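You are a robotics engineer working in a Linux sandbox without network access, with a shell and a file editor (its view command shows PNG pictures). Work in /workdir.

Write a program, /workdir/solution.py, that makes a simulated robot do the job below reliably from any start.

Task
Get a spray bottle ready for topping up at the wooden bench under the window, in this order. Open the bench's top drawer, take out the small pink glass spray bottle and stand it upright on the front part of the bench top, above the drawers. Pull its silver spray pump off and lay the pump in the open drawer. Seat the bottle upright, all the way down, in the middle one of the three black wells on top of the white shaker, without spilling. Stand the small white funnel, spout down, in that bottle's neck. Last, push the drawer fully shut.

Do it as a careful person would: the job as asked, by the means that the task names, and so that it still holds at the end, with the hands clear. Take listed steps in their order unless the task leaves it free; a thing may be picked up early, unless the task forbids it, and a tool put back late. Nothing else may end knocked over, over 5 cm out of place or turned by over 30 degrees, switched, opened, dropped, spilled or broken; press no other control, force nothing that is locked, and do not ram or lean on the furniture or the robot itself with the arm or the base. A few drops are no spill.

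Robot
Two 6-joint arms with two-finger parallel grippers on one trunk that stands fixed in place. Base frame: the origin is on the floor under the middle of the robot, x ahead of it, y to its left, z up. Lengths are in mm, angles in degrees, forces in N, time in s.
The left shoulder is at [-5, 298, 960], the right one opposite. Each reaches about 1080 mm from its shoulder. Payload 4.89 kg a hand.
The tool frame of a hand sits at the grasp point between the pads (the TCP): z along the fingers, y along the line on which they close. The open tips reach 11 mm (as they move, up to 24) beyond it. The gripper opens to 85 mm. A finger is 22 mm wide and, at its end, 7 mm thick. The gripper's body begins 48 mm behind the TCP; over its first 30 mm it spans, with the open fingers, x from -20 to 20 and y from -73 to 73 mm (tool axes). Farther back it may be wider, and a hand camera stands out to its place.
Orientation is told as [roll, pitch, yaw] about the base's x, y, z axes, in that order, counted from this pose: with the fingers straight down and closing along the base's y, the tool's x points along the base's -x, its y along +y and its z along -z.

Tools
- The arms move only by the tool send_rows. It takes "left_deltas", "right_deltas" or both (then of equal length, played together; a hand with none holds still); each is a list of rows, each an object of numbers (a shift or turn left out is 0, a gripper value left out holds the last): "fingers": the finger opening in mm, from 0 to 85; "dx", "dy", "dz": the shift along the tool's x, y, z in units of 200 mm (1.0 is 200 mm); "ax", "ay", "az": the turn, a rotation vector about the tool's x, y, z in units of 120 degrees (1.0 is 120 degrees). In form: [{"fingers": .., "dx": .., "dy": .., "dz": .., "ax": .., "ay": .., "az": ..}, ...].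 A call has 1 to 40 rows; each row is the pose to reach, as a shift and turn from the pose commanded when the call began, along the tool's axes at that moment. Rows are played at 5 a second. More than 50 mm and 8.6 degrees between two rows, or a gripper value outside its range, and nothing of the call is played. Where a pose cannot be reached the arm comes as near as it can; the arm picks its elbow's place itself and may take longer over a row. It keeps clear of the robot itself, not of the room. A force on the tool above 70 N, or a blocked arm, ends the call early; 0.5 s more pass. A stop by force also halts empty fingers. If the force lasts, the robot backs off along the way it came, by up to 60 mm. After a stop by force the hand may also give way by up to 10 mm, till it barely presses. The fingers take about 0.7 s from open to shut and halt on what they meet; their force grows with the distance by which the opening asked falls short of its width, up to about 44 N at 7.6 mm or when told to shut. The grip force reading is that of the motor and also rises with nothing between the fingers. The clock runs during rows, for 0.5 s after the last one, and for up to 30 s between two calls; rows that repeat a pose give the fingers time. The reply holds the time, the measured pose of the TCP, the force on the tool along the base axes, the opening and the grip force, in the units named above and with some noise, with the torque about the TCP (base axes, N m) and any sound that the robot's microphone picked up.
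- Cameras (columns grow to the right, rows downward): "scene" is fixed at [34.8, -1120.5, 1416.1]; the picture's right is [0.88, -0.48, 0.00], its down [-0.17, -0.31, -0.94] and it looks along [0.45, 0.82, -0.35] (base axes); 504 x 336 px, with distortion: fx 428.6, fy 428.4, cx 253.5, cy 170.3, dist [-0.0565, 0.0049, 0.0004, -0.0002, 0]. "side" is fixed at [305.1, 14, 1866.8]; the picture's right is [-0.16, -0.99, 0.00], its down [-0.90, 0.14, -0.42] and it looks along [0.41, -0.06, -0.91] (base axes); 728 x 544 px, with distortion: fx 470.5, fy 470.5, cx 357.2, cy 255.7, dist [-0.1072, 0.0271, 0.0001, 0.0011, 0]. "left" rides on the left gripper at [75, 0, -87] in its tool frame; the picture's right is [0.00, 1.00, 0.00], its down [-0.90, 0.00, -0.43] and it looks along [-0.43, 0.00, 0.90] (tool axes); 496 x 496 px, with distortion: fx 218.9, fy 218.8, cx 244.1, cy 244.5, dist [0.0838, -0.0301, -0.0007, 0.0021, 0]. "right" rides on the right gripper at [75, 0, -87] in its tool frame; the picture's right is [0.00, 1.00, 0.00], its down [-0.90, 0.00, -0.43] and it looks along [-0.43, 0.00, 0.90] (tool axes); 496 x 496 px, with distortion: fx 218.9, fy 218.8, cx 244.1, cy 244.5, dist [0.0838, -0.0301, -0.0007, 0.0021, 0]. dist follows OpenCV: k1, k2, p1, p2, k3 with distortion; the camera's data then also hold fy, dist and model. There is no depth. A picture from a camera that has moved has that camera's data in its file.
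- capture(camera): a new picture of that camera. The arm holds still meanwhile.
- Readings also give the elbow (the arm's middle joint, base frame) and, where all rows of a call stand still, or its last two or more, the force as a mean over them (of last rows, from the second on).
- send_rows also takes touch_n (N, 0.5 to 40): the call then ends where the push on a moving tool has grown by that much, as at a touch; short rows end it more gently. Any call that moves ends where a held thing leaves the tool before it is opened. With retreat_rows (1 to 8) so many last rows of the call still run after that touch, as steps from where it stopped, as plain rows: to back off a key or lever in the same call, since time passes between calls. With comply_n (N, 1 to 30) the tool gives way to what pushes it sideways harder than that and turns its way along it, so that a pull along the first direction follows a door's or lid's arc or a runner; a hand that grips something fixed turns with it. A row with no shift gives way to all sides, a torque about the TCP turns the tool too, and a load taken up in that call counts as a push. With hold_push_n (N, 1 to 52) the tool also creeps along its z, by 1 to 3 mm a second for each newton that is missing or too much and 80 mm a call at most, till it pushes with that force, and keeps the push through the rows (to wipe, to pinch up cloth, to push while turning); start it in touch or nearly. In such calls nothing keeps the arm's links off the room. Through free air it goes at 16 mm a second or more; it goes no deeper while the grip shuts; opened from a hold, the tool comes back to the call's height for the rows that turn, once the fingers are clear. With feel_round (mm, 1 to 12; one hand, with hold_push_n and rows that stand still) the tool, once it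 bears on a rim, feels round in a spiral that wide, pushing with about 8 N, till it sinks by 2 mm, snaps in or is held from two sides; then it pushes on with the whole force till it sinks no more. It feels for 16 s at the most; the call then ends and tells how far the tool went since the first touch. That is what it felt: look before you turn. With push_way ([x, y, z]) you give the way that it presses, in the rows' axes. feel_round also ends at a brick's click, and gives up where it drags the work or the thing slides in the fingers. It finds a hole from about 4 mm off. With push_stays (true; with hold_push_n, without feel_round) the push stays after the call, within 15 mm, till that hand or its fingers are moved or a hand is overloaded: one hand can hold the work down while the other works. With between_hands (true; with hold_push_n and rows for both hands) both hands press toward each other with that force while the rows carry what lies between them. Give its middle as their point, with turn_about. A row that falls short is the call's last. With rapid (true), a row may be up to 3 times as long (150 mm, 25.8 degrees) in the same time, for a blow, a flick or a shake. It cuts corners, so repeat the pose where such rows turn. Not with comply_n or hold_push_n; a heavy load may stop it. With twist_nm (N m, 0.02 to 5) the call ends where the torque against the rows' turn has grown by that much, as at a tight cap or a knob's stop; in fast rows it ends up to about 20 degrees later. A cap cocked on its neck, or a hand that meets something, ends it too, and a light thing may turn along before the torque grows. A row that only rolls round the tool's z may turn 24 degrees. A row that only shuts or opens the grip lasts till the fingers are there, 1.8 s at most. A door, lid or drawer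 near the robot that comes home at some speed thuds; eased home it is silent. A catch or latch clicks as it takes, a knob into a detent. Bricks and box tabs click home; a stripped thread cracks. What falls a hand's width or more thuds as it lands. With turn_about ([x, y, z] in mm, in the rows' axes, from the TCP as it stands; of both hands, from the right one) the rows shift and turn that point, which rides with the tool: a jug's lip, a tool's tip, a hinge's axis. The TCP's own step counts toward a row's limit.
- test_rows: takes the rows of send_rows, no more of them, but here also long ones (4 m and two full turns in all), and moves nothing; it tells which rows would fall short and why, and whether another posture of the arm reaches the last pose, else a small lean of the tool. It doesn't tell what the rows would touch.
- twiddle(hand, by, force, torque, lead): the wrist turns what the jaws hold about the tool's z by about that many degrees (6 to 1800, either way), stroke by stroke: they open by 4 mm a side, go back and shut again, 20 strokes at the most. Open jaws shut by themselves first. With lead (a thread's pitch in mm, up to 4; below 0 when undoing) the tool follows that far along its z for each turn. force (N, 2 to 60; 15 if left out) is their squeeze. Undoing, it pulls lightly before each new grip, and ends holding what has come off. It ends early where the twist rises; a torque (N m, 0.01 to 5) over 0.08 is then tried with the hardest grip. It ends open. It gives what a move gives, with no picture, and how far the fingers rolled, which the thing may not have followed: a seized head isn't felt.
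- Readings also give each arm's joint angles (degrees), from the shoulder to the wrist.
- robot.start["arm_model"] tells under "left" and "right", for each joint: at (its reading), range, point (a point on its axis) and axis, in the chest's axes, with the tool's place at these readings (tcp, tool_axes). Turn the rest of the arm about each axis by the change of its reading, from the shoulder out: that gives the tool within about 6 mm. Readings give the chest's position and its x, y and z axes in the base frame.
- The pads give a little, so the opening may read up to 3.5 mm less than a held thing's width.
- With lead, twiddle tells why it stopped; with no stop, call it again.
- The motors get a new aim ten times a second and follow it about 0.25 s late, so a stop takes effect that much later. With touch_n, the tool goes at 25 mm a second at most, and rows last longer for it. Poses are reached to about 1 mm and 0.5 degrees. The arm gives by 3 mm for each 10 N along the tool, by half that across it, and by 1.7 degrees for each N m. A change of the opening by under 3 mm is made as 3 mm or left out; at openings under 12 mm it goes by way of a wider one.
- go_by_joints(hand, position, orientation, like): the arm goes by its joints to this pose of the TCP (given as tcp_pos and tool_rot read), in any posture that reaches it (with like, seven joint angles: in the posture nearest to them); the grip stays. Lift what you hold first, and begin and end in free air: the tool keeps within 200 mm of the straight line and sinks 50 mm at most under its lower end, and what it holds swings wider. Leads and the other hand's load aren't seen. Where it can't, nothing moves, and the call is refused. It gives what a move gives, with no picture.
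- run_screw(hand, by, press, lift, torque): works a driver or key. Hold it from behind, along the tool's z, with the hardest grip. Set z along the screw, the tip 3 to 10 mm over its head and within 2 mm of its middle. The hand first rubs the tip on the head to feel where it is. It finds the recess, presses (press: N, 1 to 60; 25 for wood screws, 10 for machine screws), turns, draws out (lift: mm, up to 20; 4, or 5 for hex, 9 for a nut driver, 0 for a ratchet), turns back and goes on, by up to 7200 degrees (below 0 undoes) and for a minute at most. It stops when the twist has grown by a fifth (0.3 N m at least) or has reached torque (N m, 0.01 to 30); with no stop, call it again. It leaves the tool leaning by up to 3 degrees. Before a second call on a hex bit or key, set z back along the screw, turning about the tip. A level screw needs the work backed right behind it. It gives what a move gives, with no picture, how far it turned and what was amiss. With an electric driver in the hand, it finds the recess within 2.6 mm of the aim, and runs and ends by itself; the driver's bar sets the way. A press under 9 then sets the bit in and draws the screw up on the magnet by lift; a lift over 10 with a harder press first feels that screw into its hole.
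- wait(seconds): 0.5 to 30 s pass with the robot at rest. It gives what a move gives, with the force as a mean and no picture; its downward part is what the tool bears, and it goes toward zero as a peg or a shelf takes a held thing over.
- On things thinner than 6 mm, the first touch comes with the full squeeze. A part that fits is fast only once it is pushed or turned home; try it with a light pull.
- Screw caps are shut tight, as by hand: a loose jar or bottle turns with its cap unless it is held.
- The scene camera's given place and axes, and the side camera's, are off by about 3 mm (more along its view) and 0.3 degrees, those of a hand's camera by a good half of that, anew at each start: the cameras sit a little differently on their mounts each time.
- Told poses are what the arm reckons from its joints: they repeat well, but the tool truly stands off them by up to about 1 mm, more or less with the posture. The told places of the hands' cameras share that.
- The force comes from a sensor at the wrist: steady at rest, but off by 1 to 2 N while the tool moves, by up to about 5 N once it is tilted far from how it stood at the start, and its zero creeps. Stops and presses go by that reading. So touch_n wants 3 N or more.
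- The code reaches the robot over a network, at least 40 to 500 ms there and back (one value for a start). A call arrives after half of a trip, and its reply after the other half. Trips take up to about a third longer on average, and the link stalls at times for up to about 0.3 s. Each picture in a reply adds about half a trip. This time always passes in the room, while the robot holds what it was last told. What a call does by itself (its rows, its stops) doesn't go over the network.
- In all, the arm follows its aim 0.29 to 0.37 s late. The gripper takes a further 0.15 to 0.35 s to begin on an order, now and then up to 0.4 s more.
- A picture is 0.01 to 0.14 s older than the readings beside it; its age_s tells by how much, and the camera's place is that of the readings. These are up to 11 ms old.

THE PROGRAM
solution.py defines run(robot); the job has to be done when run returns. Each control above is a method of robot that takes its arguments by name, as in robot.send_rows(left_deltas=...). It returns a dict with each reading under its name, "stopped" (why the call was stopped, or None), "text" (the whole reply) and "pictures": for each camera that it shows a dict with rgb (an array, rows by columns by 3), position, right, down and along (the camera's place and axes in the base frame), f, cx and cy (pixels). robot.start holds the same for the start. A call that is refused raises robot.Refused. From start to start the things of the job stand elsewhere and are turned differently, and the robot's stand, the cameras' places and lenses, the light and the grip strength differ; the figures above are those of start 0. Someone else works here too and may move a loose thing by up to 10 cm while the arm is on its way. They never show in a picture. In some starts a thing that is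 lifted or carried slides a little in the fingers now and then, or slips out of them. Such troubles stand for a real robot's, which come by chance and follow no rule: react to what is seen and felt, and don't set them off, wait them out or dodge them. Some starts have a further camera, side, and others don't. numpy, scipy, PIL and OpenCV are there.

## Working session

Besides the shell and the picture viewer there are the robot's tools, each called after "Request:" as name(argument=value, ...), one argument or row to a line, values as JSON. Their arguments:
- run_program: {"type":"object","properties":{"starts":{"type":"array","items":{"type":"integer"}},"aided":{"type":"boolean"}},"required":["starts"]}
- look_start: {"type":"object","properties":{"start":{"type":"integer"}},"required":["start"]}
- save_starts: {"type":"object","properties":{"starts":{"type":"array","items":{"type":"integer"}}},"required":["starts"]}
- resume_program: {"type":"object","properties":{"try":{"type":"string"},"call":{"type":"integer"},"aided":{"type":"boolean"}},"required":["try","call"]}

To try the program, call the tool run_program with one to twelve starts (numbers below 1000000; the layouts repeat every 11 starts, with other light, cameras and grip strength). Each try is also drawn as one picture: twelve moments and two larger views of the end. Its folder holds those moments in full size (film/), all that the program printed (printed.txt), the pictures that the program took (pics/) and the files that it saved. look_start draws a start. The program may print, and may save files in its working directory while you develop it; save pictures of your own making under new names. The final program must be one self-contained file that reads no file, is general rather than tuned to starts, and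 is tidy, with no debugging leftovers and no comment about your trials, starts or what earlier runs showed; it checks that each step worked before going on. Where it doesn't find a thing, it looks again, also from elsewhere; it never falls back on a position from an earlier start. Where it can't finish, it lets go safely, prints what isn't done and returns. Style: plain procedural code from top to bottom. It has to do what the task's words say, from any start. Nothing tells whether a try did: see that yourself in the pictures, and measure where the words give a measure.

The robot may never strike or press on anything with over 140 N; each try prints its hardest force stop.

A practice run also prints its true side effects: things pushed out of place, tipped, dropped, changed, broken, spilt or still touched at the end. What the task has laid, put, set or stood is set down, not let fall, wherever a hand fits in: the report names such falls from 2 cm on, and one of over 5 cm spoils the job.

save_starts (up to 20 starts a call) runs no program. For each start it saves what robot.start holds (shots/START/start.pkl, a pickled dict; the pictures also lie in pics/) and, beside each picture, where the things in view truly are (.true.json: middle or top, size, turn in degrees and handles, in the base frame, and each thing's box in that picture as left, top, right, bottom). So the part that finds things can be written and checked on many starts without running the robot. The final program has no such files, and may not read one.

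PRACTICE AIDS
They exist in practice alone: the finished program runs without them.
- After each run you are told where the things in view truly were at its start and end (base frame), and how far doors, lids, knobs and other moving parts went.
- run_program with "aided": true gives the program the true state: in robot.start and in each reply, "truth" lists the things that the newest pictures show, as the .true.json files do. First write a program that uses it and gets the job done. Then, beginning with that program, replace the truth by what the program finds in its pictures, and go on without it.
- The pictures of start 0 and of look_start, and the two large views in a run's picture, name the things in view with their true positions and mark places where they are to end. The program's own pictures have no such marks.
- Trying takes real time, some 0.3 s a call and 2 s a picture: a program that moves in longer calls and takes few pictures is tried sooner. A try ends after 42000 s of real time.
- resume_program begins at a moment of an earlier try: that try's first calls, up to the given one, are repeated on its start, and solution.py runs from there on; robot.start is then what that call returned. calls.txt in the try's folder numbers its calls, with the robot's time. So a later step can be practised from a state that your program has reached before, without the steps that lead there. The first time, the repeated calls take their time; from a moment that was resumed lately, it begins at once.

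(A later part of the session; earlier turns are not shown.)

```bash
cd /workdir/dev && cat p2.py
```

```text
# ---------------------------------------------------------------- pictures

def hand_depth(origin, rays, hands):
    """Distance along each ray to the nearest gripper, which is taken as a few boxes."""
    depth = np.full(rays.shape[:2], 1e4)
    for tcp, axes, width in hands:
        half = width / 2
        tip = 12 + 13 * np.sqrt(max(0, 1 - (width / 85) ** 2))
        boxes = [([-21, -50, -200], [21, 50, -47]), ([-38, -45, -200], [38, 45, -70])]
        for side in (-1, 1):
            boxes.append(([-13, side * half, -25], [13, side * (half + 13), tip]))
            boxes.append(([-20, side * half, -90], [20, side * 85, -18]))
        start, slowness = (origin - tcp) @ axes, 1 / (rays @ axes + 1e-9)
        for low, high in boxes:
            a, b = (low - start) * slowness, (high - start) * slowness
            near, far = np.minimum(a, b).max(-1), np.maximum(a, b).min(-1)
            depth = np.where((far > near) & (near > 0), np.minimum(depth, near), depth)
    return depth.astype(np.float32)


def make_view(picture, origin, axes, hands):
    """A picture made ready for matching: edge directions, colour maps and what the hands hide."""
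    rgb = cv2.GaussianBlur(picture["rgb"].astype(np.float32), (0, 0), 0.8)
    r, g, b = np.log(rgb + 10).transpose(2, 0, 1)
    light = (r + g + b) / 3
    colour = np.dstack([light, 1.2 * (r - g), 1.2 * (g - b)])
    gx, gy = cv2.Sobel(colour, -1, 1, 0) / 8, cv2.Sobel(colour, -1, 0, 1) / 8
    xx, yy, xy = [cv2.GaussianBlur(m.sum(-1), (0, 0), 0.6) for m in (gx * gx, gy * gy, gx * gy)]
    lens = np.array([[picture["f"], 0, picture["cx"]],
                     [0, picture.get("fy", picture["f"]), picture["cy"]], [0, 0, 1.0]])
    dist = np.array(picture.get("dist", np.zeros(5)), float)
    rows, columns = light.shape
    pixels = np.dstack(np.meshgrid(np.arange(0.5, columns, 2), np.arange(0.5, rows, 2)))
    flat = cv2.undistortPoints(pixels.reshape(-1, 1, 2), lens, dist).reshape(pixels.shape)
    rays = unit(np.dstack([flat, np.ones(flat.shape[:2])])) @ axes
    depth = cv2.erode(hand_depth(origin, rays, hands), np.ones((3, 3)))
    return {"origin": origin, "axes": axes, "lens": lens, "dist": dist,
            "edges": np.dstack([xx - yy, 2 * xy]) / (xx + yy + 0.05 ** 2)[..., None],
            "hands": cv2.resize(depth, (columns, rows), interpolation=cv2.INTER_NEAREST),
            "dark": -light,
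            "white": light - 1.5 * np.abs(r - b),
            "brass": (g - b) - (r - g) + 0.4 * light,
            "magenta": 2 * np.clip(r + b - 2 * g, 0, 0.5),
            "pink": 0.5 * light + np.minimum(r - g, 0.3) - 2 * (g - b)}


def project(view, points):
    """Pixel positions of points."""
    local = (points - view["origin"]) @ view["axes"].T
    depth = np.maximum(local[..., 2], 1)
    x, y = np.clip(local[..., 0] / depth, -1.5, 1.5), np.clip(local[..., 1] / depth, -1.5, 1.5)
    k1, k2, p1, p2, k3 = view["dist"]
    r2 = x * x + y * y
    radial = 1 + r2 * (k1 + r2 * (k2 + r2 * k3))
    bent = np.stack([x * radial + 2 * p1 * x * y + p2 * (r2 + 2 * x * x),
                     y * radial + 2 * p2 * x * y + p1 * (r2 + 2 * y * y)], -1)
    return (bent * np.diag(view["lens"])[:2] + view["lens"][:2, 2]).astype(np.float32)


def sample(image, pixels, mode=cv2.INTER_LINEAR):
    """Values of an image at pixel positions; zero outside of it."""
    count = pixels.size // 2
    table = np.pad(pixels.reshape(-1, 2), ((0, -count % 1024), (0, 0))).reshape(-1, 1024, 2)
    values = cv2.remap(image, table, None, mode).reshape((-1,) + image.shape[2:])
    return values[:count].reshape(pixels.shape[:-1] + image.shape[2:])


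def in_sight(view, points, pixels):
    """Which points lie in the picture and are not behind a gripper."""
    distance = np.linalg.norm(points - view["origin"], axis=-1)
    return distance < sample(view["hands"], pixels, cv2.INTER_NEAREST)


# ---------------------------------------------------------------- matching shapes

def round_frame(foot, axis, eye):
    """For round things: the ways toward the eye and across, and the eye's distance and height."""
    height = ((eye - foot) * axis).sum(-1, keepdims=True)
    level = eye - foot - height * axis
    distance = np.linalg.norm(level, axis=-1, keepdims=True) + 1e-6
    toward = level / distance
    return toward[:, None], np.cross(axis, toward)[:, None], distance, height


def outline(shape, foot, axis, eye):
    """Points, directions and weights of the edges that a round thing shows to an eye."""
    toward, across, distance, height = round_frame(foot, axis, eye)
    axis, foot = np.broadcast_to(axis, foot.shape)[:, None], foot[:, None]
    parts = []
    for kind, weight, *size in shape:
        if kind == "wall":
            r0, z0, r1, z1 = size
            slope, share = (r1 - r0) / (z1 - z0), np.tile(np.arange(0.5, 6) / 6, 2)[:, None]
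            cos = (r0 + slope * (height - z0)) / distance
            sin = np.sqrt(np.maximum(1 - cos ** 2, 0)) * np.repeat([1, -1], 6)
            out = toward * np.clip(cos, -1, 1)[..., None] + across * sin[..., None]
            parts.append((foot + out * (r0 + (r1 - r0) * share) + axis * (z0 + (z1 - z0) * share),
                          unit(out * slope + axis), (sin != 0) * weight * np.hypot(r1 - r0, z1 - z0) / 6))
        else:
            r, z, slope = size
            angle = np.arange(0.5, 20) * np.pi / 10
            cos, sin = np.cos(angle)[:, None], np.sin(angle)[:, None]
            facing = distance * cos.T - r - slope * (height - z) > 0
            shown = {"ring": facing | True, "near": facing, "far": ~facing}[kind]
            parts.append((foot + (toward * cos + across * sin) * r + axis * z,
                          across * cos - toward * sin, shown * weight * r * np.pi / 10))
    return [np.concatenate(column, 1) for column in zip(*parts)]


def edge_match(views, edges_for):
    """How well the pictures' edges run along a model's, from -1 to 1, for each of its poses."""
    agreed, shown = 0, 0.15 * len(views)
    for view in views:
        points, ways, weights = edges_for(view["origin"])
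        pixels = project(view, points)
        dx, dy = np.moveaxis(project(view, points + 0.5 * ways) - pixels, -1, 0)
        length2, edges = dx * dx + dy * dy + 1e-9, sample(view["edges"], pixels)
        agreement = (edges[..., 0] * (dy * dy - dx * dx) - edges[..., 1] * 2 * dx * dy) / length2
        weights = weights * np.sqrt(length2)
        weights = weights / (weights.sum(-1, keepdims=True) + 1e-9) * in_sight(view, points, pixels)
        agreed, shown = agreed + (agreement * weights).sum(-1), shown + weights.sum(-1)
    return agreed / shown


def colour_match(views, colour, pairs_for):
    """How much more of a colour a model's inner points show than their outer partners, -1 to 1."""
    more, shown = 0, 0.15 * len(views)
    for view in views:
        inner, outer = pairs_for(view["origin"])
        a, b = project(view, inner), project(view, outer)
        both = in_sight(view, inner, a) & in_sight(view, outer, b)
        contrast = np.tanh(2 * (sample(view[colour], a) - sample(view[colour], b)))
        more, shown = more + (contrast * both).mean(-1), shown + both.mean(-1)
    return more / shown


def round_edges(views, shape, foot, axis=UP):
    return edge_match(views, lambda eye: outline(shape, foot, axis, eye))


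def round_colour(views, colour, inner, outer, foot, axis=UP):
    return colour_match(views, colour, lambda eye: [outline(s, foot, axis, eye)[0] for s in (inner, outer)])


def placed(points, poses):
    """Model points moved to each of the poses (x, y, z, yaw)."""
    x, y, z = np.asarray(points, float).T
    cos, sin = np.cos(np.radians(poses[:, 3:])), np.sin(np.radians(poses[:, 3:]))
    return np.stack([x * cos - y * sin, x * sin + y * cos, z + 0 * cos], -1) + poses[:, None, :3]


def lattice(*ranges):
    """All combinations of the values given for each coordinate."""
    return np.stack(np.meshgrid(*[np.atleast_1d(r) for r in ranges], indexing="ij"), -1).astype(float)


def scores_of(score, poses):
    flat = poses.reshape(-1, poses.shape[-1])
    return np.concatenate([score(flat[i:i + 4000]) for i in range(0, len(flat), 4000)]).reshape(poses.shape[:-1])


def refine(score, pose, steps):
    """Climb from a pose to the nearest best score; a step of zero keeps that coordinate."""
    moves = lattice(*[[0, -step, step] if step else [0] for step in steps]).reshape(-1, len(steps))
    pose, scale = np.array(pose, float), 1.0
    for _ in range(40):
        values = score(pose + moves * scale)
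        best = values.argmax()
        pose = pose + moves[best] * scale
        scale *= 0.5 if best == 0 else 1
        if scale < 0.1:
            break
    return pose, values[best]


def peaks(score, poses, apart=5):
    """The poses of a lattice at which the score is locally best, the best first."""
    values = scores_of(score, poses)
    top = values == maximum_filter(values, apart)
    order = np.argsort(-values[top])
    return poses[top][order], values[top][order]


def best_fit(score, poses, steps):
    """The best pose and its score, from a search over a lattice."""
    return max((refine(score, pose, steps) for pose in peaks(score, poses)[0][:4]), key=lambda fit: fit[1])


# ---------------------------------------------------------------- the things of the job

def handle_score(views, poses, edge=True):
    """A brass bar on two legs, under the bench's edge; the pose is the middle of the bar."""
    bar, legs = np.linspace(-52, 52, 7), [(x, side) for x in (12, 18, 24) for side in (-1, 1)]
    inner = [(0, y, 0) for y in bar] * 2 + [(x, side * 60, 0) for x, side in legs] * 2
    outer = [(x, y, 0) for x in (-12, 12) for y in bar] + [(x, side * y, 0) for y in (46, 74) for x, side in legs]
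    along = way(poses[:, 3] + 90)
    value = (2 * colour_match(views, "brass", lambda eye: (placed(inner, poses), placed(outer, poses)))
             + 2 * round_edges(views, HANDLE_BAR, poses[:, :3], along)
             + sum(round_edges(views, HANDLE_LEG, poses[:, :3] + y * along, way(poses[:, 3])) for y in (-61, 61))) / 6
    if edge:
        line = placed([(HANDLE_OVERHANG, y, BENCH_TOP - HANDLE_HEIGHT) for y in around(0, 300, 40)], poses)
        value = 0.8 * value + 0.2 * edge_match(views, lambda eye: (line, along[:, None], 1))
    return value


def rack_score(views, poses):
    """The rims of the black rack and its three wells; the pose is the middle of its top."""
    points, ways, inner, outer = [], [], [], []
    for x, y0, y1 in RACK_RIMS:
        for share in np.linspace(0.15, 0.85, 4):
            points += [(side * x, y0 + (y1 - y0) * share, 0) for side in (-1, 1)]
            points += [(x * (2 * share - 1), y, 0) for y in (y0, y1)]
            ways += [(0, 1, 0), (0, 1, 0), (1, 0, 0), (1, 0, 0)]
    for share in np.linspace(-0.9, 0.9, 5):
        inner += [(31, 89 * share, 0), (36 * share, 84, 0), (36 * share, -84, 0)]
        outer += [(41, 89 * share, 0), (36 * share, 94, 0), (36 * share, -94, 0)]
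    points, ways = placed(points, poses), placed(ways, poses) - poses[:, None, :3]
    return (2 * edge_match(views, lambda eye: (points, ways, 1))
            + colour_match(views, "dark", lambda eye: (placed(inner, poses), placed(outer, poses)))) / 3


def glass_score(views, foot, axis=UP):
    """The pink tint of the bottle's body."""
    inner = [("wall", 1, 17, 5, 17, 50), ("wall", 1, 17, 42, 12, 58), ("near", 1, 17, 3, 0)]
    outer = [("wall", 1, 23, 5, 23, 50), ("wall", 1, 24, 44, 18, 62), ("near", 1, 23, -2, 0)]
    return round_colour(views, "magenta", inner, outer, foot, axis)


def closed_bottle_score(views, foot, axis=UP):
    """The bottle with its silver pump on."""
    silver = round_colour(views, "white", [("ring", 1, 9, 77.5, 0)], [("ring", 1, 16, 75, 0)], foot, axis)
    return (4 * round_edges(views, BODY + PUMP, foot, axis) + silver + 2 * glass_score(views, foot, axis)) / 7


def mouth_score(views, foot, axis=UP):
    """The bright pink ring of the bottle's open mouth."""
    ring = [("ring", 1, 6.6, BOTTLE_HEIGHT, 0)] * 2
    beside = [("ring", 1, radius, BOTTLE_HEIGHT, 0) for radius in (2.5, 11)]
    return (round_edges(views, MOUTH, foot, axis) + round_colour(views, "pink", ring, beside, foot, axis)) / 2


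def open_bottle_score(views, foot, axis=UP):
    return (2 * mouth_score(views, foot, axis) + round_edges(views, BODY, foot, axis)
            + 2 * glass_score(views, foot, axis)) / 5


def pump_score(views, foot, axis):
    """The pump by itself, with its white tube; foot is where the bottle's would be."""
    tube = round_colour(views, "white", [("wall", 1, 0.1, 13, 0.1, 66)], [("wall", 1, 5, 13, 5, 66)], foot, axis)
    return (round_edges(views, PUMP + TUBE, foot, axis) + tube) / 2


def funnel_score(views, mouth, axis=UP):
    """The white funnel; the axis runs from the middle of its mouth to its spout."""
    inner = [("near", 1, 20, 3, 0), ("wall", 1, 20, 3, 2, 27), ("wall", 1, 0.5, 31, 0.5, 50)]
    outer = [("near", 1, 29, -2, 0), ("wall", 1, 27, 4, 8, 31), ("wall", 1, 7.5, 33, 6.5, 52)]
    return (round_edges(views, FUNNEL, mouth, axis) + round_colour(views, "white", inner, outer, mouth, axis)) / 2


def standing(score, views, near, reach):
    """Place and score of the best match for an upright thing within reach of a place."""
    places = lattice(around(near[0], reach, 3), around(near[1], reach, 3), near[2])
    return best_fit(lambda foot: score(views, foot), places, (1, 1, 0))


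def held(score, views, hand, point, axis, reach, swing, loose=False):
    """Point, axis and score of a thing in a hand, which may have slid and swung between the pads."""
    axes = pose(hand)[1]
    pivot = (pose(hand)[0] - point) @ axis

    def posed(changes):
        turned = Rotation.from_rotvec(changes[:, 3:] @ axes.T, degrees=True).apply(axis)
        return point + pivot * (axis - turned) + changes[:, :3] @ axes.T, turned

    changes = lattice(around(0, reach, 2), 0, around(0, reach, 2), 0, around(0, swing, 4), 0)
    steps = (1, 1, 1, 2 * loose, 2, 2 * loose)
    change, value = best_fit(lambda change: score(views, *posed(change)), changes, steps)
    points, turned = posed(change[None])
    return points[0], turned[0], value
```

```bash
cd /workdir/dev && cat p3.py
```

```text
# ---------------------------------------------------------------- room for the hands

def drawer_front():
    """Where the inside of the open drawer begins."""
    return state["handle"][0] + HANDLE_TO_INSIDE


def hand_room(places, axes, width):
    """The gap that a hand at each of these poses leaves to the drawer's walls and the bench top."""
    balls = [(0, 0, -80, 40), (0, 0, -120, 40), (0, 0, -170, 45), (0, 0, -230, 55), (75, 0, -100, 28)]
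    for side in (-1, 1):
        balls += [(0, side * (width / 2 + 5), 8, 14), (0, side * (width / 2 + 10), -18, 14),
                  (0, side * (width * 0.3 + 30), -50, 20)]
    balls = np.array(balls, float)
    middles = places[:, None] + np.einsum("...ij,kj->...ki", axes, balls[:, :3])
    front, half = drawer_front(), DRAWER_HALF_WIDTH
    boxes = [((front - 20, -half - 35, 0), (front, half + 35, DRAWER_RIM)),
             ((front, half, 0), (0, half + 15, DRAWER_RIM)), ((front, -half - 15, 0), (0, -half, DRAWER_RIM)),
             ((0, -999, BENCH_UNDERSIDE), (999, 999, BENCH_TOP))]
    return np.min([length(middles - np.clip(middles, *box)) - balls[:, 3] for box in boxes], axis=(0, 2))


def drawer_floor(step):
    return lattice(np.arange(drawer_front() + 10, 0, step), around(0, DRAWER_HALF_WIDTH - 10, step), DRAWER_FLOOR)


def drawer_views(robot, hand, sides):
    """Views of the open drawer's floor from above."""
    middle = drawer_front() / 2
    return [look_from(robot, hand, (middle + 30 + 30 * (i % 2), y, 955), aim(0, 90)) for i, y in enumerate(sides)]


def pump_spot(views):
    """Place and heading for the tool that leave the pump and the fingers most room between the caps."""
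    caps, values = peaks(lambda foot: round_edges(views, CAP, foot), drawer_floor(2.5), 9)
    caps = caps[values > 0.4 * np.median(values[:10])]
    gaps = KDTree(caps[:, :2])
    discs = [(8, 0, 14), (-8, 0, 8)] + [(along, 0, 3) for along in range(20, 75, 9)]
    discs += [(along, side * across, 10) for along, across in ((14, 20), (-4, 21), (-18, 28)) for side in (-1, 1)]
    discs = np.array(discs, float)
    poses = lattice(np.arange(drawer_front(), -40, 4), around(20, 130, 4), DRAWER_FLOOR + 24, range(-130, -69, 10))
    poses = poses.reshape(-1, 4)
    middles = placed(discs * (1, 1, 0), poses)[..., :2]
    to_caps = (gaps.query(middles)[0] - 12.5 - discs[:, 2]).min(-1)
    to_walls = np.minimum(DRAWER_HALF_WIDTH - np.abs(middles[..., 1]), middles[..., 0] - drawer_front()).min(-1)
    room = np.min([to_caps, to_walls - 15, hand_room(poses[:, :3], aim(poses[:, 3], 60, True), 36)], axis=0)
    best = room.argmax()
    check(room[best] > 3, "no free place for the pump is seen in the drawer")
    return poses[best, :3], poses[best, 3]


# ---------------------------------------------------------------- the drawer

def find_bench(robot):
    """Find the top drawer's handle and set the bench frame by it."""
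    park(robot, "right")
    places = lattice(np.arange(420, 850, 4), np.arange(-550, 250, 8), HANDLE_HEIGHT, around(0, 12, 6))
    views = [look_from(robot, "left", (440, 0, 1180), aim(0, 80), 85)]
    for place in ((420, -200, 1120), (480, 150, 1200), (460, -280, 1200)):
        views = [views[-1], look_from(robot, "left", place, aim(0, 75))]
        found, value = best_fit(lambda poses: handle_score(views, poses), places, (2, 2, 0, 0.5))
        if value > 0.5:
            break
    check(value > 0.5, "the top drawer's handle is not seen")
    ahead = way(found[3])
    state["turn"] = np.column_stack([ahead, np.cross(UP, ahead), UP])
    state["origin"] = np.r_[found[:2], 0] + HANDLE_OVERHANG * ahead
    state["handle"] = in_bench_frame(found[:3])


def handle_grip():
    """Place and axes of the left tool on the handle."""
    axes = tool_axes(way(0, 50) + (0, -0.36, 0), np.array([0, 1, 0]))
    return state["handle"] + (0, 15, 0) - 8 * axes[:, 2], axes


def see_handle(robot):
    """From just in front of the handle, see how far out it stands."""
    for offset in ((-20, 0, 30), (-50, 30, 90), (-20, -40, 130)):
        place, axes = handle_grip()
        views = [look_from(robot, "left", place - 80 * axes[:, 2] + offset, axes, 26)]
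        x, y, z = state["handle"]
        places = lattice(around(x, 45, 3), around(y, 12, 4), z, 0)
        found, value = best_fit(lambda poses: handle_score(views, poses, edge=False), places, (1, 1, 0, 0))
        if value > 0.5:
            state["handle"] = np.array([found[0], y, z])
            return
    raise Trouble("the drawer's handle is not seen")


def take_handle(robot):
    see_handle(robot)
    place, axes = handle_grip()
    go(robot, "left", place - 40 * axes[:, 2], axes)
    go(robot, "left", place, axes, step=8, touch_n=12)
    grip(robot, "left", 0)
    check(holds("left", 9.6), "the fingers missed the handle")


def slide_drawer(robot, distance, **options):
    """Move the handle that the left hand holds along the runners, and keep track of it."""
    start = pose("left")[0]
    stopped = move(robot, "left", start + (distance, 0, 0), **options)
    state["handle"] = state["handle"] + (pose("left")[0][0] - start[0], 0, 0)
    check(holds("left", 9.6), "the handle slipped out of the fingers")
    return stopped


def leave_handle(robot):
    grip(robot, "left", 26)
    back_off(robot, "left", 50)


def open_drawer(robot):
    if "handle" not in state:
        find_bench(robot)
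    take_handle(robot)
    slide_drawer(robot, -HANDLE_OVERHANG - DRAWER_PULL - state["handle"][0], step=10, comply_n=10)
    leave_handle(robot)
    see_handle(robot)
    check(state["handle"][0] < -DRAWER_PULL + 5, "the drawer did not come out far enough")
    move(robot, "left", state["handle"] + (-20, 200, 250))
    park(robot, "left")


def shut_drawer(robot):
    go(robot, "left", (state["handle"][0] + 60, 150, 1120), aim(0, 90))
    take_handle(robot)
    rest = -HANDLE_OVERHANG - state["handle"][0]
    if rest > 30:
        slide_drawer(robot, rest - 25, step=10, comply_n=10)
    for _ in range(3):
        slide_drawer(robot, -HANDLE_OVERHANG + 8 - state["handle"][0], step=1.5, touch_n=20)
        if state["handle"][0] > -HANDLE_OVERHANG - 2:
            break
    leave_handle(robot)
    see_handle(robot)
    check(state["handle"][0] > state["shut"] - 2, "the drawer is not fully shut")
    park(robot, "left")


# ---------------------------------------------------------------- the bottle

def hover(robot, hand, score, place, height, axes_for, fingers):
    """Come to rest over an upright thing, following it if it has been moved; gives its place."""
    for _ in range(4):
        views = [look_from(robot, hand, place + height * UP, axes_for(place), fingers)]
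        found, value = standing(score, views, place, 110)
        check(value > 0.25, "the thing is no longer where it was seen")
        if length(found - place) < 8:
            return found
        place = found
    raise Trouble("the thing does not stay in one place")


def axes_from_above(foot):
    """The plainest way to take the bottle from above that keeps the hand off the furniture."""
    choices = [aim(heading, pitch) for pitch in (90, 75) for heading in (0, -45, 45, -90, 90)]
    rooms = [min(15, hand_room(foot[None] + 54 * UP, axes, 64)[0]) for axes in choices]
    return aim(0, 80) if foot[2] == BENCH_TOP else choices[int(np.argmax(rooms))]


def find_bottle(robot, score):
    """Where the bottle stands, in the drawer or on the bench."""
    for sides in ((-80, 0, 80), (130, 40, -130)):
        views = drawer_views(robot, "right", sides)
        foot, value = best_fit(lambda foot: score(views, foot), drawer_floor(3), (1, 1, 0))
        if value > 0.25:
            return foot
        views = [look_from(robot, "right", (70, y / 2 + 40, 1120), aim(0, 85)) for y in sides]
        foot, value = standing(score, views, (90, 40, BENCH_TOP), 200)
        if value > 0.25:
            return foot
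    raise Trouble("the pink bottle is not seen standing anywhere")


def carry_to_front(robot, score, foot):
    """Take the bottle from above and stand it near the bench's front edge."""
    spot = np.array([50.0, 60.0, BENCH_TOP])
    foot = hover(robot, "right", score, foot, 130, axes_from_above, 64)
    axes = axes_from_above(foot)
    place = foot + 44 * UP - 10 * axes[:, 2]
    go(robot, "right", place - 70 * axes[:, 2], axes)
    go(robot, "right", place, axes, step=10, touch_n=8)
    grip(robot, "right", 0)
    check(holds("right", BOTTLE_WIDTH), "the fingers missed the bottle")
    go(robot, "right", np.r_[place[:2], BENCH_TOP + (86 if foot[2] < BENCH_TOP else 75)], step=20)
    axes = aim(0, np.degrees(np.arcsin(min(1, -axes[2, 2]))))
    place = spot + 44 * UP - 10 * axes[:, 2]
    go(robot, "right", place + 28 * UP, axes, step=25)
    height = lower(robot, "right", place[2], 15)
    check(height < place[2] + 25, "the bottle did not come down on the bench")
    grip(robot, "right", 66)
    go_by(robot, "right", 80 * UP, step=15)
    return spot


def bottle_at_front(robot, score):
    """See to it that the bottle stands at the front of the bench; gives its place."""
    foot = state.pop("bottle", None)
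    for _ in range(3):
        foot = find_bottle(robot, score) if foot is None else foot
        if foot[2] == BENCH_TOP:
            foot = hover(robot, "right", score, foot, 135, axes_from_above, 70)
            if 30 < foot[0] < 62 and 20 < foot[1] < 110:
                state["bottle"] = foot
                return foot
        foot = carry_to_front(robot, score, foot)
    raise Trouble("the bottle does not stay at the front of the bench")


def stand_bottle(robot):
    bottle_at_front(robot, closed_bottle_score)


def take_from_side(robot, score, foot, axes, height):
    """Take the standing bottle with the right hand, at this height over its foot."""
    along = axes[:, 2]
    place = foot + height * UP - 10 * along
    heading = np.degrees(np.arctan2(along[1], along[0]))
    go(robot, "right", foot - 110 * way(heading, 30) + 85 * UP, aim(heading, 45), 70)
    views = [look_from(robot, "right", place - 60 * along, axes)]
    found, value = standing(score, views, foot, 30)
    check(value > 0.18 and length(found - foot) < 14, "the bottle is no longer where it was seen")
    go(robot, "right", place, axes, step=10, touch_n=8)
    grip(robot, "right", 0)
    check(holds("right", BOTTLE_WIDTH), "the fingers missed the bottle")


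def pull_pump(robot):
    """The right hand holds the bottle low down while the left one pulls the pump up by its collar."""
    foot = bottle_at_front(robot, closed_bottle_score)
    take_from_side(robot, closed_bottle_score, foot, aim(35, 24), 24)
    holding = pose("right")[0]
    axes = aim(-90, 35)
    place = foot + 77 * UP - 11 * axes[:, 2]
    go(robot, "left", place - 70 * axes[:, 2] + 60 * UP, axes, 40)
    go(robot, "left", place - 45 * axes[:, 2], axes)
    go(robot, "left", place, axes, step=8, touch_n=10)
    grip(robot, "left", 0)
    check(holds("left", COLLAR_WIDTH), "the fingers missed the pump's collar")
    go(robot, "left", place + 20 * UP, step=2)
    check(holds("left", COLLAR_WIDTH) and holds("right", BOTTLE_WIDTH), "the pump did not come off")
    go(robot, "left", place + 85 * UP, step=10)
    go_by(robot, "left", (0, 130, 0))
    lower(robot, "right", holding[2], 5)
    grip(robot, "right", 70)
    back_off(robot, "right", 70)
    park(robot, "right")


def lay_pump(robot):
    go(robot, "left", (-60, 150, 1050), aim(-60, 80))
    views = drawer_views(robot, "left", (90, 20, -50))
    place, heading = pump_spot(views)
    axes = aim(heading, 60, True)
    go(robot, "left", place + 220 * UP, axes)
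    go(robot, "left", place + 30 * UP, step=20)
    height = lower(robot, "left", place[2] + 2, 12)
    check(height < place[2] + 12, "the pump did not come down on the drawer's floor")
    grip(robot, "left", 34)
    go_by(robot, "left", 60 * UP, step=12)
    go_by(robot, "left", 160 * UP, fingers=85)
    views = drawer_views(robot, "left", (0, 80))
    poses = lattice(around(place[0], 60, 4), around(place[1], 60, 4), DRAWER_FLOOR + 12, range(0, 360, 6), 0)
    found, value = best_fit(lambda p: pump_score(views, p[:, :3] - 73 * way(p[:, 3], p[:, 4]), way(p[:, 3], p[:, 4])), poses, (1, 1, 0, 2, 3))
    check(value > 0.0, "the pump is not seen in the drawer")
    park(robot, "left")


def find_well(robot):
    """The middle of the floor of the rack's middle well."""
    for y in (60, 220, -100):
        views = [look_from(robot, "right", (130, y, 1200), aim(0, 70), 85)]
        poses = lattice(np.arange(150, 430, 4), around(y, 220, 4), RACK_TOP, around(0, 10, 10))
        found, value = best_fit(lambda poses: rack_score(views, poses), poses, (2, 2, 0, 2))
        if value > 0.45:
            views.append(look_from(robot, "right", found[:3] + (-70, 0, 130), aim(0, 65)))
            found, value = refine(lambda poses: rack_score(views, poses), found, (2, 2, 0, 1))
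            go(robot, "right", (90, found[1], 1150), aim(0, 70))
            if value > 0.45:
                return np.r_[found[:2], WELL_FLOOR]
    raise Trouble("the shaker's wells are not seen")


def seat_bottle(robot):
    well = find_well(robot)
    foot = bottle_at_front(robot, open_bottle_score)
    axes = aim(10, 25)
    take_from_side(robot, open_bottle_score, foot, axes, 54)
    offset = pose("right")[0] - foot
    first = held(open_bottle_score, [look(robot, "right")], "right", foot, UP, 4, 0)
    go_by(robot, "right", 25 * UP, step=10)
    go(robot, "right", np.r_[foot[:2] + offset[:2], RACK_TOP + 18 + offset[2]], step=15)
    go(robot, "right", np.r_[well[:2], RACK_TOP + 18] + offset, axes, step=20)
    now = held(open_bottle_score, [look(robot, "right")], "right", pose("right")[0] - offset, UP, 12, 16)
    height = lower(robot, "right", WELL_FLOOR + offset[2], 10)
    check(height < WELL_FLOOR + offset[2] + 6, "the bottle did not go down into the well")
    grip(robot, "right", 58)
    go_by(robot, "right", 10 * UP - 60 * axes[:, 2], step=12)
    state["well"] = well
    see_seated(robot)
    park(robot, "right")


def see_seated(robot):
    """Check that the bottle stands on the floor of the middle well, and note just where."""
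    well = state["well"]
    views = [look_from(robot, "right", well + (-45, y, 150), aim(heading, 50), 70) for y, heading in ((10, -10), (-25, 25))]
    foot, value = standing(open_bottle_score, views, well, 12)
    foot3, value3 = refine(lambda foot: open_bottle_score(views, foot), foot, (1, 1, 1))
    check(value > 0.22 and length(foot - well) < 10, "the bottle is not seen seated in the middle well")
    state["seated"] = foot


# ---------------------------------------------------------------- the funnel

def find_funnel(robot):
    """Where the funnel stands on its mouth."""
    for y in (340, 150, 500):
        views = [look_from(robot, "left", (40, y + side, 1130), aim(0, 85), 85) for side in (-40, 40)]
        places = lattice(np.arange(10, 260, 3), around(y, 210, 3), BENCH_TOP)
        mouth, value = best_fit(lambda mouth: funnel_score(views, mouth), places, (1, 1, 0))
        if value > 0.5:
            return mouth
    raise Trouble("the funnel is not seen")


def tab_heading(views, mouth):
    """Which way the tab on the funnel's rim points."""
    poses = lattice(*mouth, range(0, 360, 4)).reshape(-1, 4)
    inner = [(x, y, 1) for x in (27, 30) for y in (-1.5, 1.5)]
    outer = [(x, y, 1) for x in (27, 30) for y in (-9, 9)]
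    return poses[colour_match(views, "white", lambda eye: (placed(inner, poses), placed(outer, poses))).argmax(), 3]


def take_funnel(robot):
    """Take the funnel by its spout, so that its tab will point past the other hand's fingers."""
    mouth = hover(robot, "left", funnel_score, find_funnel(robot), 135, lambda place: aim(0, 85), 40)
    views = [look(robot, "left")]
    heading = np.clip((tab_heading(views, mouth) + 105) % 180 - 105, -90, 60)
    axes = aim(heading, 72)
    views.append(look_from(robot, "left", mouth + 40 * UP - 60 * axes[:, 2], axes))
    found, value = standing(funnel_score, views[1:], mouth, 30)
    check(value > 0.4 and length(found - mouth) < 8, "the funnel is no longer where it was seen")
    mouth = standing(funnel_score, views, mouth, 6)[0]
    go(robot, "left", mouth + 41 * UP - 14 * axes[:, 2], axes, step=8, touch_n=8)
    grip(robot, "left", 14)
    grip(robot, "left", 2)
    check(holds("left", SPOUT_WIDTH), "the fingers missed the funnel's spout")
    place, axes = pose("left")
    return ((mouth - place) @ axes) * (1, 0, 1), UP @ axes


def hand_over(robot, mouth, axis):
    """The left hand holds the funnel level; the right one takes it lightly across its rim."""
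    meeting, giving = np.array([85.0, 160.0, BENCH_TOP + 85]), aim(-90, 25, True)
    go_by(robot, "left", 70 * UP, step=15)
    go(robot, "left", (50, 260, 1040), aim(0, 90))
    go(robot, "left", meeting - giving @ mouth + (0, 20, 30), giving)
    go(robot, "left", meeting - giving @ mouth, giving)
    taking = aim(90, 38, True)
    go(robot, "right", meeting + (-30, -130, 150), aim(90, 60, True), 70)
    go(robot, "right", meeting - 70 * taking[:, 2] + 10 * UP, taking)
    views = [look(robot, "left"), look(robot, "right")]
    mouth, axis, value = held(funnel_score, views, "left", meeting, giving @ axis, 10, 20)
    check(value > 0.4, "the funnel is not seen in the left hand")
    taking = aim(90, 45 - np.degrees(np.arcsin(axis[2])), True)
    mouth[0] = pose("left")[0][0]
    go(robot, "right", mouth + axis - 30 * taking[:, 2], taking, 62)
    go(robot, "right", mouth + axis, taking, step=8)
    for width in (55, 51, 47.5, RIM_GRIP):
        grip(robot, "right", width)
    check(opening("right") > RIM_GRIP + 0.6, "the fingers missed the funnel's rim")
    for width in (13, 26):
        grip(robot, "left", width)
    place, axes = pose("right")
    back_off(robot, "left", 70)
    return (mouth - place) @ axes, axis @ axes


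def aligned(view, foot):
    """The view, shifted so that it shows the bottle's mouth just where it is taken to be."""
    sideways = tool_axes(foot + BOTTLE_HEIGHT * UP - view["origin"], UP)[:, :2].T
    shift, value = best_fit(lambda shifts: open_bottle_score([view], foot + shifts @ sideways),
                            lattice(around(0, 8, 1), around(0, 8, 1)), (0.5, 0.5))
    shift, value = refine(lambda shifts: mouth_score([view], foot + shifts @ sideways), shift, (0.5, 0.5))
    check(value > 0.2, "the bottle's mouth is not seen")
    return dict(view, origin=view["origin"] - shift @ sideways)


def place_funnel(robot):
    foot = state["seated"]
    neck = foot + BOTTLE_HEIGHT * UP
    mouth, axis = hand_over(robot, *take_funnel(robot))
    park(robot, "left")
    go_by(robot, "right", 80 * UP, step=20)
    go(robot, "right", (130, neck[1], neck[2] + 80), aim(20, 45), step=25)
    watching = aim(-42, 32)
    post = neck - 225 * way(-58, 24) - watching @ (75, 0, -87)
    go(robot, "left", post + (-60, 40, 30), watching, 20)
    go(robot, "left", post, watching)
    for gap in (16, 6, 4, 4, 4):
        axes = pose("right")[1]
        upright = Rotation.align_vectors([-UP], [axes @ axis])[0].as_matrix() @ axes
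        go(robot, "right", neck + (gap + FUNNEL_LENGTH) * UP - upright @ mouth, upright, step=15)
        views = [aligned(look(robot, hand), foot) for hand in ("left", "right")]
        place, axes = pose("right")
        point, down, value = held(funnel_score, views, "right", place + axes @ mouth, axes @ axis, 10, 16, True)
        check(value > 0.3, "the funnel is not seen in the right hand")
        mouth, axis = (point - place) @ axes, down @ axes
        miss = length((point + FUNNEL_LENGTH * down - neck)[:2])
        if gap < 10 and miss < 1.2:
            break
    check(miss < 2.5, "the spout does not come over the neck")
    shift = neck - (point + FUNNEL_LENGTH * down)
    go_by(robot, "right", shift + 2 * UP)
    go_by(robot, "right", -10 * UP, step=3)
    views = [look(robot, hand) for hand in ("left", "right")]
    move(robot, "right", pose("right")[0] - (SPOUT_IN_NECK - 10) * UP, step=3, touch_n=3)
    views = [look(robot, hand) for hand in ("left", "right")]
    for width in (48, 52, 64):
        grip(robot, "right", width)
    go_by(robot, "right", 25 * UP - 45 * axes[:, 2], step=10)
    views = [look(robot, hand) for hand in ("left", "right")]
    go_by(robot, "left", (-60, 40, 30))
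    park(robot, "left")
    park(robot, "right")


# ---------------------------------------------------------------- the job

def clear_hands(robot):
    for hand in ("left", "right"):
        place, axes = pose(hand)
        if length(place - in_bench_frame(PARKING[hand])) > 20:
            grip(robot, hand, min(85, max(26, opening(hand) + 15)))
            move(robot, hand, place - 50 * axes[:, 2] + 10 * UP, step=15)
            park(robot, hand)


STEPS = (open_drawer, stand_bottle, pull_pump, lay_pump, seat_bottle, place_funnel, shut_drawer)


def run(robot):
    state.update(readings=dict(robot.start), origin=np.zeros(3), turn=np.eye(3), shut=-HANDLE_OVERHANG - 2)
    state.update(globals().get("PRESET", {}))
    for step in STEPS:
        for _ in range(3):
            try:
                step(robot)
                break
            except Trouble as trouble:
                print("TROUBLE", step.__name__, trouble)
                for hand in ("left", "right"):
                    look(robot, hand)
                robot.capture(camera="scene")
                clear_hands(robot)
        else:
            return
```

```bash
cd /workdir/dev && cat tail.py build.sh pre.py lv.py show.py t.py; ls ../runs
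```

```text
# ---- dev logging
import sys, pickle, time
np.set_printoptions(precision=1, suppress=True, linewidth=200)
_log = {'n': 0, 'pics': 0}
import builtins
def print(*a):
    t = ' '.join(str(x) for x in a)
    with open('log.txt', 'a') as f: f.write(t + '\n')
    if not (t[:1].isdigit() or t.startswith('    =')) or 'crack' in t or 'thud' in t: builtins.print(_log['n'], t[:60] + ' ' + t[60:][-110:])
def _who(k=2):
    f = sys._getframe(k); names = []
    while f and f.f_code.co_name != 'run':
        if f.f_code.co_name not in ('<lambda>', '<listcomp>', '<genexpr>', 'send', 'move', 'go', 'go_by', 'look', 'look_from', '_fit', '_wrap'): names.append(f.f_code.co_name)
        f = f.f_back
    return '<'.join(names[:3])
def _truth(r):
    out = []
    for t in r.get('truth', []):
        if t['name'] in ('funnel', 'spray pump', 'spray flacon'):
            c = in_bench_frame(t['centre'])
            if min(length(c[:2] - p) for p in ((60, -120), (129, -173), (60, 550), (39, 687))) > 14 or t['name'] == 'funnel': out.append(f"{t['name'][-6:]} {c} y{t['yaw']} t{t['tilt']}")
        elif 'handles' in t and 'top closure' in t['name'] and 'handle' in _who(3): out.append(f"handle {in_bench_frame(t['handles'][0])} now {t['now']}")
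        elif 'well' in t['name'] and 'well' in _who(3): out.append(f"well {in_bench_frame(t['top'])}")
    return ' | '.join(out)
class _Proxy:
    def __init__(s, robot): s.r = robot; s.start = robot.start; s.Refused = robot.Refused
    def __getattr__(s, k): return getattr(s.r, k)
    def send_rows(s, **kw):
        r = s.r.send_rows(**kw); _log['n'] += 1; h = 'left' if 'left_deltas' in kw else 'right'; o = 'right' if h == 'left' else 'left'
        x = [l[:200] for l in r['text'].split('\n') if l and not l.startswith(('left_', 'right_', 'chest', 't:')) and 'joints allow' not in l]
        print(f"{_log['n']} {_who()} {h[0]} t{r['t']} {in_bench_frame(r[h + '_tcp_pos'])} F{np.array(r[h + '_wrist_force'])} w{r[h + '_gripper_width']}/{r[h + '_gripper_force']}"
              + (f" other F{np.array(r[o + '_wrist_force'])} w{r[o + '_gripper_width']}/{r[o + '_gripper_force']}" if r[o + '_gripper_width'] < 80 else '') + (f" >> {x}" if x else ''))
        return r
    def capture(s, camera):
        r = s.r.capture(camera=camera); _log['n'] += 1
        print(f"{_log['n']} {_who()} PIC {camera} {_truth(r)}")
        pic = dict(r['pictures'][camera]); pic['rgb'] = cv2.imencode('.png', np.ascontiguousarray(pic['rgb']))[1]
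        with open('views.pkl', 'ab') as f:
            pickle.dump(dict(n=_log['n'], who=_who(), cam=camera, pic=pic, truth=r.get('truth'), origin=state['origin'], turn=state['turn'],
                             hands=[(*pose(h), opening(h)) for h in ('left', 'right')]), f)
        return r
def _wrap(name, fmt):
    inner = globals()[name]
    def _fit(*a, **k):
        t = time.time(); r = inner(*a, **k)
        if not (name == 'refine' and sys._getframe(1).f_code.co_name == '<genexpr>'): print(f"    = {name} {_who()} {fmt(r)} ({time.time() - t:.1f}s)")
        return r
    globals()[name] = _fit
for _n in ('best_fit', 'refine'): _wrap(_n, lambda r: f"{r[0]} score {r[1]:.2f}")
_wrap('held', lambda r: f"{r[0]} axis {np.round(r[1], 3).tolist()} score {r[2]:.2f}")
_wrap('pump_spot', str); _wrap('tab_heading', str)
_run = run
def run(robot): _run(_Proxy(robot))
#!/bin/bash
cd /workdir/dev; cat p1.py p2.py p3.py > prog.py; if [ "$1" = final ]; then cp prog.py ../solution.py; else cat prog.py tail.py $1 > ../solution.py; fi; python -c "import ast;ast.parse(open('/workdir/solution.py').read())"
from lv import *
import sys
e=load(sys.argv[1])[-1]
print("\nPRESET=dict(origin=np.array(%s),turn=np.array(%s),%s)\nSTEPS=STEPS[%s:]"%(e['origin'].tolist(),e['turn'].tolist(),sys.argv[3],sys.argv[2]))
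from t import *
def load(run):
    out=[]
    with open(glob.glob(f'/workdir/runs/{run}*/views.pkl')[0],'rb') as f:
        while True:
            try: out.append(pickle.load(f))
            except EOFError: return out
def view(e):
    p=dict(e['pic']); p['rgb']=cv2.imdecode(p['rgb'],1)
    v=make_view(p,(np.array(p['position'])-e['origin'])@e['turn'],np.array([p['right'],p['down'],p['along']])@e['turn'],e['hands']); v['rgb']=p['rgb']; return v
def true(e,name,key='centre'):
    return [((np.array(t[key],float).reshape(-1)[:3]-e['origin'])@e['turn'],t) for t in e['truth'] or [] if t['name']==name]
from lv import *
import sys
run=sys.argv[1]; E=load(run); ns=[int(a) for a in sys.argv[3:]]; sc=float(sys.argv[2])
ims=[]
for e in E:
    if e['n'] in ns or not ns:
        im=cv2.imdecode(e['pic']['rgb'],1); c=np.zeros((496,496,3),np.uint8); c[:im.shape[0],:496]=im[:496,:496]; im=cv2.resize(c,None,fx=sc,fy=sc,interpolation=cv2.INTER_AREA if sc<1 else cv2.INTER_CUBIC)
        cv2.putText(im,f"{e['n']} {e['cam']} {e['who'][:22]}",(3,12),0,.4,(0,255,0)); ims.append(im)
k=int(2000//ims[0].shape[1]); ims+=[ims[0]*0]*(-len(ims)%k if len(ims)>k else 0)
save('m.png',np.vstack([np.hstack(ims[i:i+k]) for i in range(0,len(ims),k)]))
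import g
from g import load_pic,Rc,save,plane_img,grid
from prog import *
import time,glob,json,pickle
np.set_printoptions(precision=2,suppress=True,linewidth=160)
def own(p,w):
    R=Rc(p); Rt=np.array([[0,1,0],[-.9,0,-.43],[-.43,0,.9]]); Rt=unit(Rt); Q=R.T@Rt; return [(p['position']-Q@[75,0,-87],Q,w)]
def V(f,w=85): p=load_pic(f); return make_view(p,p['position'],Rc(p),own(p,w))
def rep(tag,score,L,steps,true):
    t=time.time(); P,s=peaks(score,L); p,v=best_fit(score,L,steps); far=np.linalg.norm((P-p)[:,:2],axis=1)>12
    print(tag,'err',p-true,'score %.2f'%v,'next',s[far][:2],'%.1fs'%(time.time()-t))
A=np.arange
if __name__=='__main__':
    for i in range(0,20,4):
        vs=[V(f'../shots/{i}/pics/000_{h}.png') for h in ('left','right')]
        H=[t for f in glob.glob(f'../shots/{i}/pics/*.true.json') for t in json.load(open(f))['things'] if 'drawer' in t['name']][0]['handles'][0]
        rep(f'handle {i}',lambda p:handle_score(vs,p),lattice(A(420,850,4),A(-550,250,8),798,around(0,12,6)),[2,2,0,.5],np.r_[H,0])
    r='../runs/007_start0/pics/'; O=np.array([630,-200,0.])
    for ns,z,tr in ((['023_right','026_right'],717,[530,-218]),(['028_right'],717,[530,-218]),(['042_right'],900,[681,-140]),(['045_right'],900,[681,-140]),(['047_right'],900,[681,-140])):
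        vs=[V(r+n+'.png',70) for n in ns]; rep(ns,lambda p:closed_bottle_score(vs,p),lattice(A(-100,100,3)+tr[0],A(-100,100,3)+tr[1],z),[1,1,0],tr+[z])
    for ns,z,tr in ((['084_left'],900,[680,-138]),(['090_right'],900,[680,-138]),(['093_right'],900,[680,-138]),(['067_right'],900,[680,-138]),(['146_right'],984,[921,-109]),(['150_left'],984,[921,-109]),(['113_left'],984,[921,-109])):
        vs=[V(r+n+'.png',70) for n in ns]; rep(ns,lambda p:open_bottle_score(vs,p),lattice(A(-100,100,3)+tr[0],A(-100,100,3)+tr[1],z),[1,1,0],tr+[z])
    vs=[V(r+n+'.png') for n in ('023_right','026_right')]
    for v in vs: v['origin']=v['origin']-O
    state['handle']=np.array([-338,0,798]); t=time.time(); print(pump_spot(vs),time.time()-t)
    for f in ((-100,-18),(-100,150),(-240,0),(-40,0),(-240,-150)): print(f,axes_from_above(np.r_[f,717.])[:,[0,2]].T.tolist())
002_start0
003_start1
003_start5
003_start7
004_start7
005_start7
006_start7
007_start0
008_start0
009_start0
010_start0
011_start0
012_start1
013_start1
014_start1
015_start2
015_start3
015_start4
015_start5
015_start7
015_start9
```

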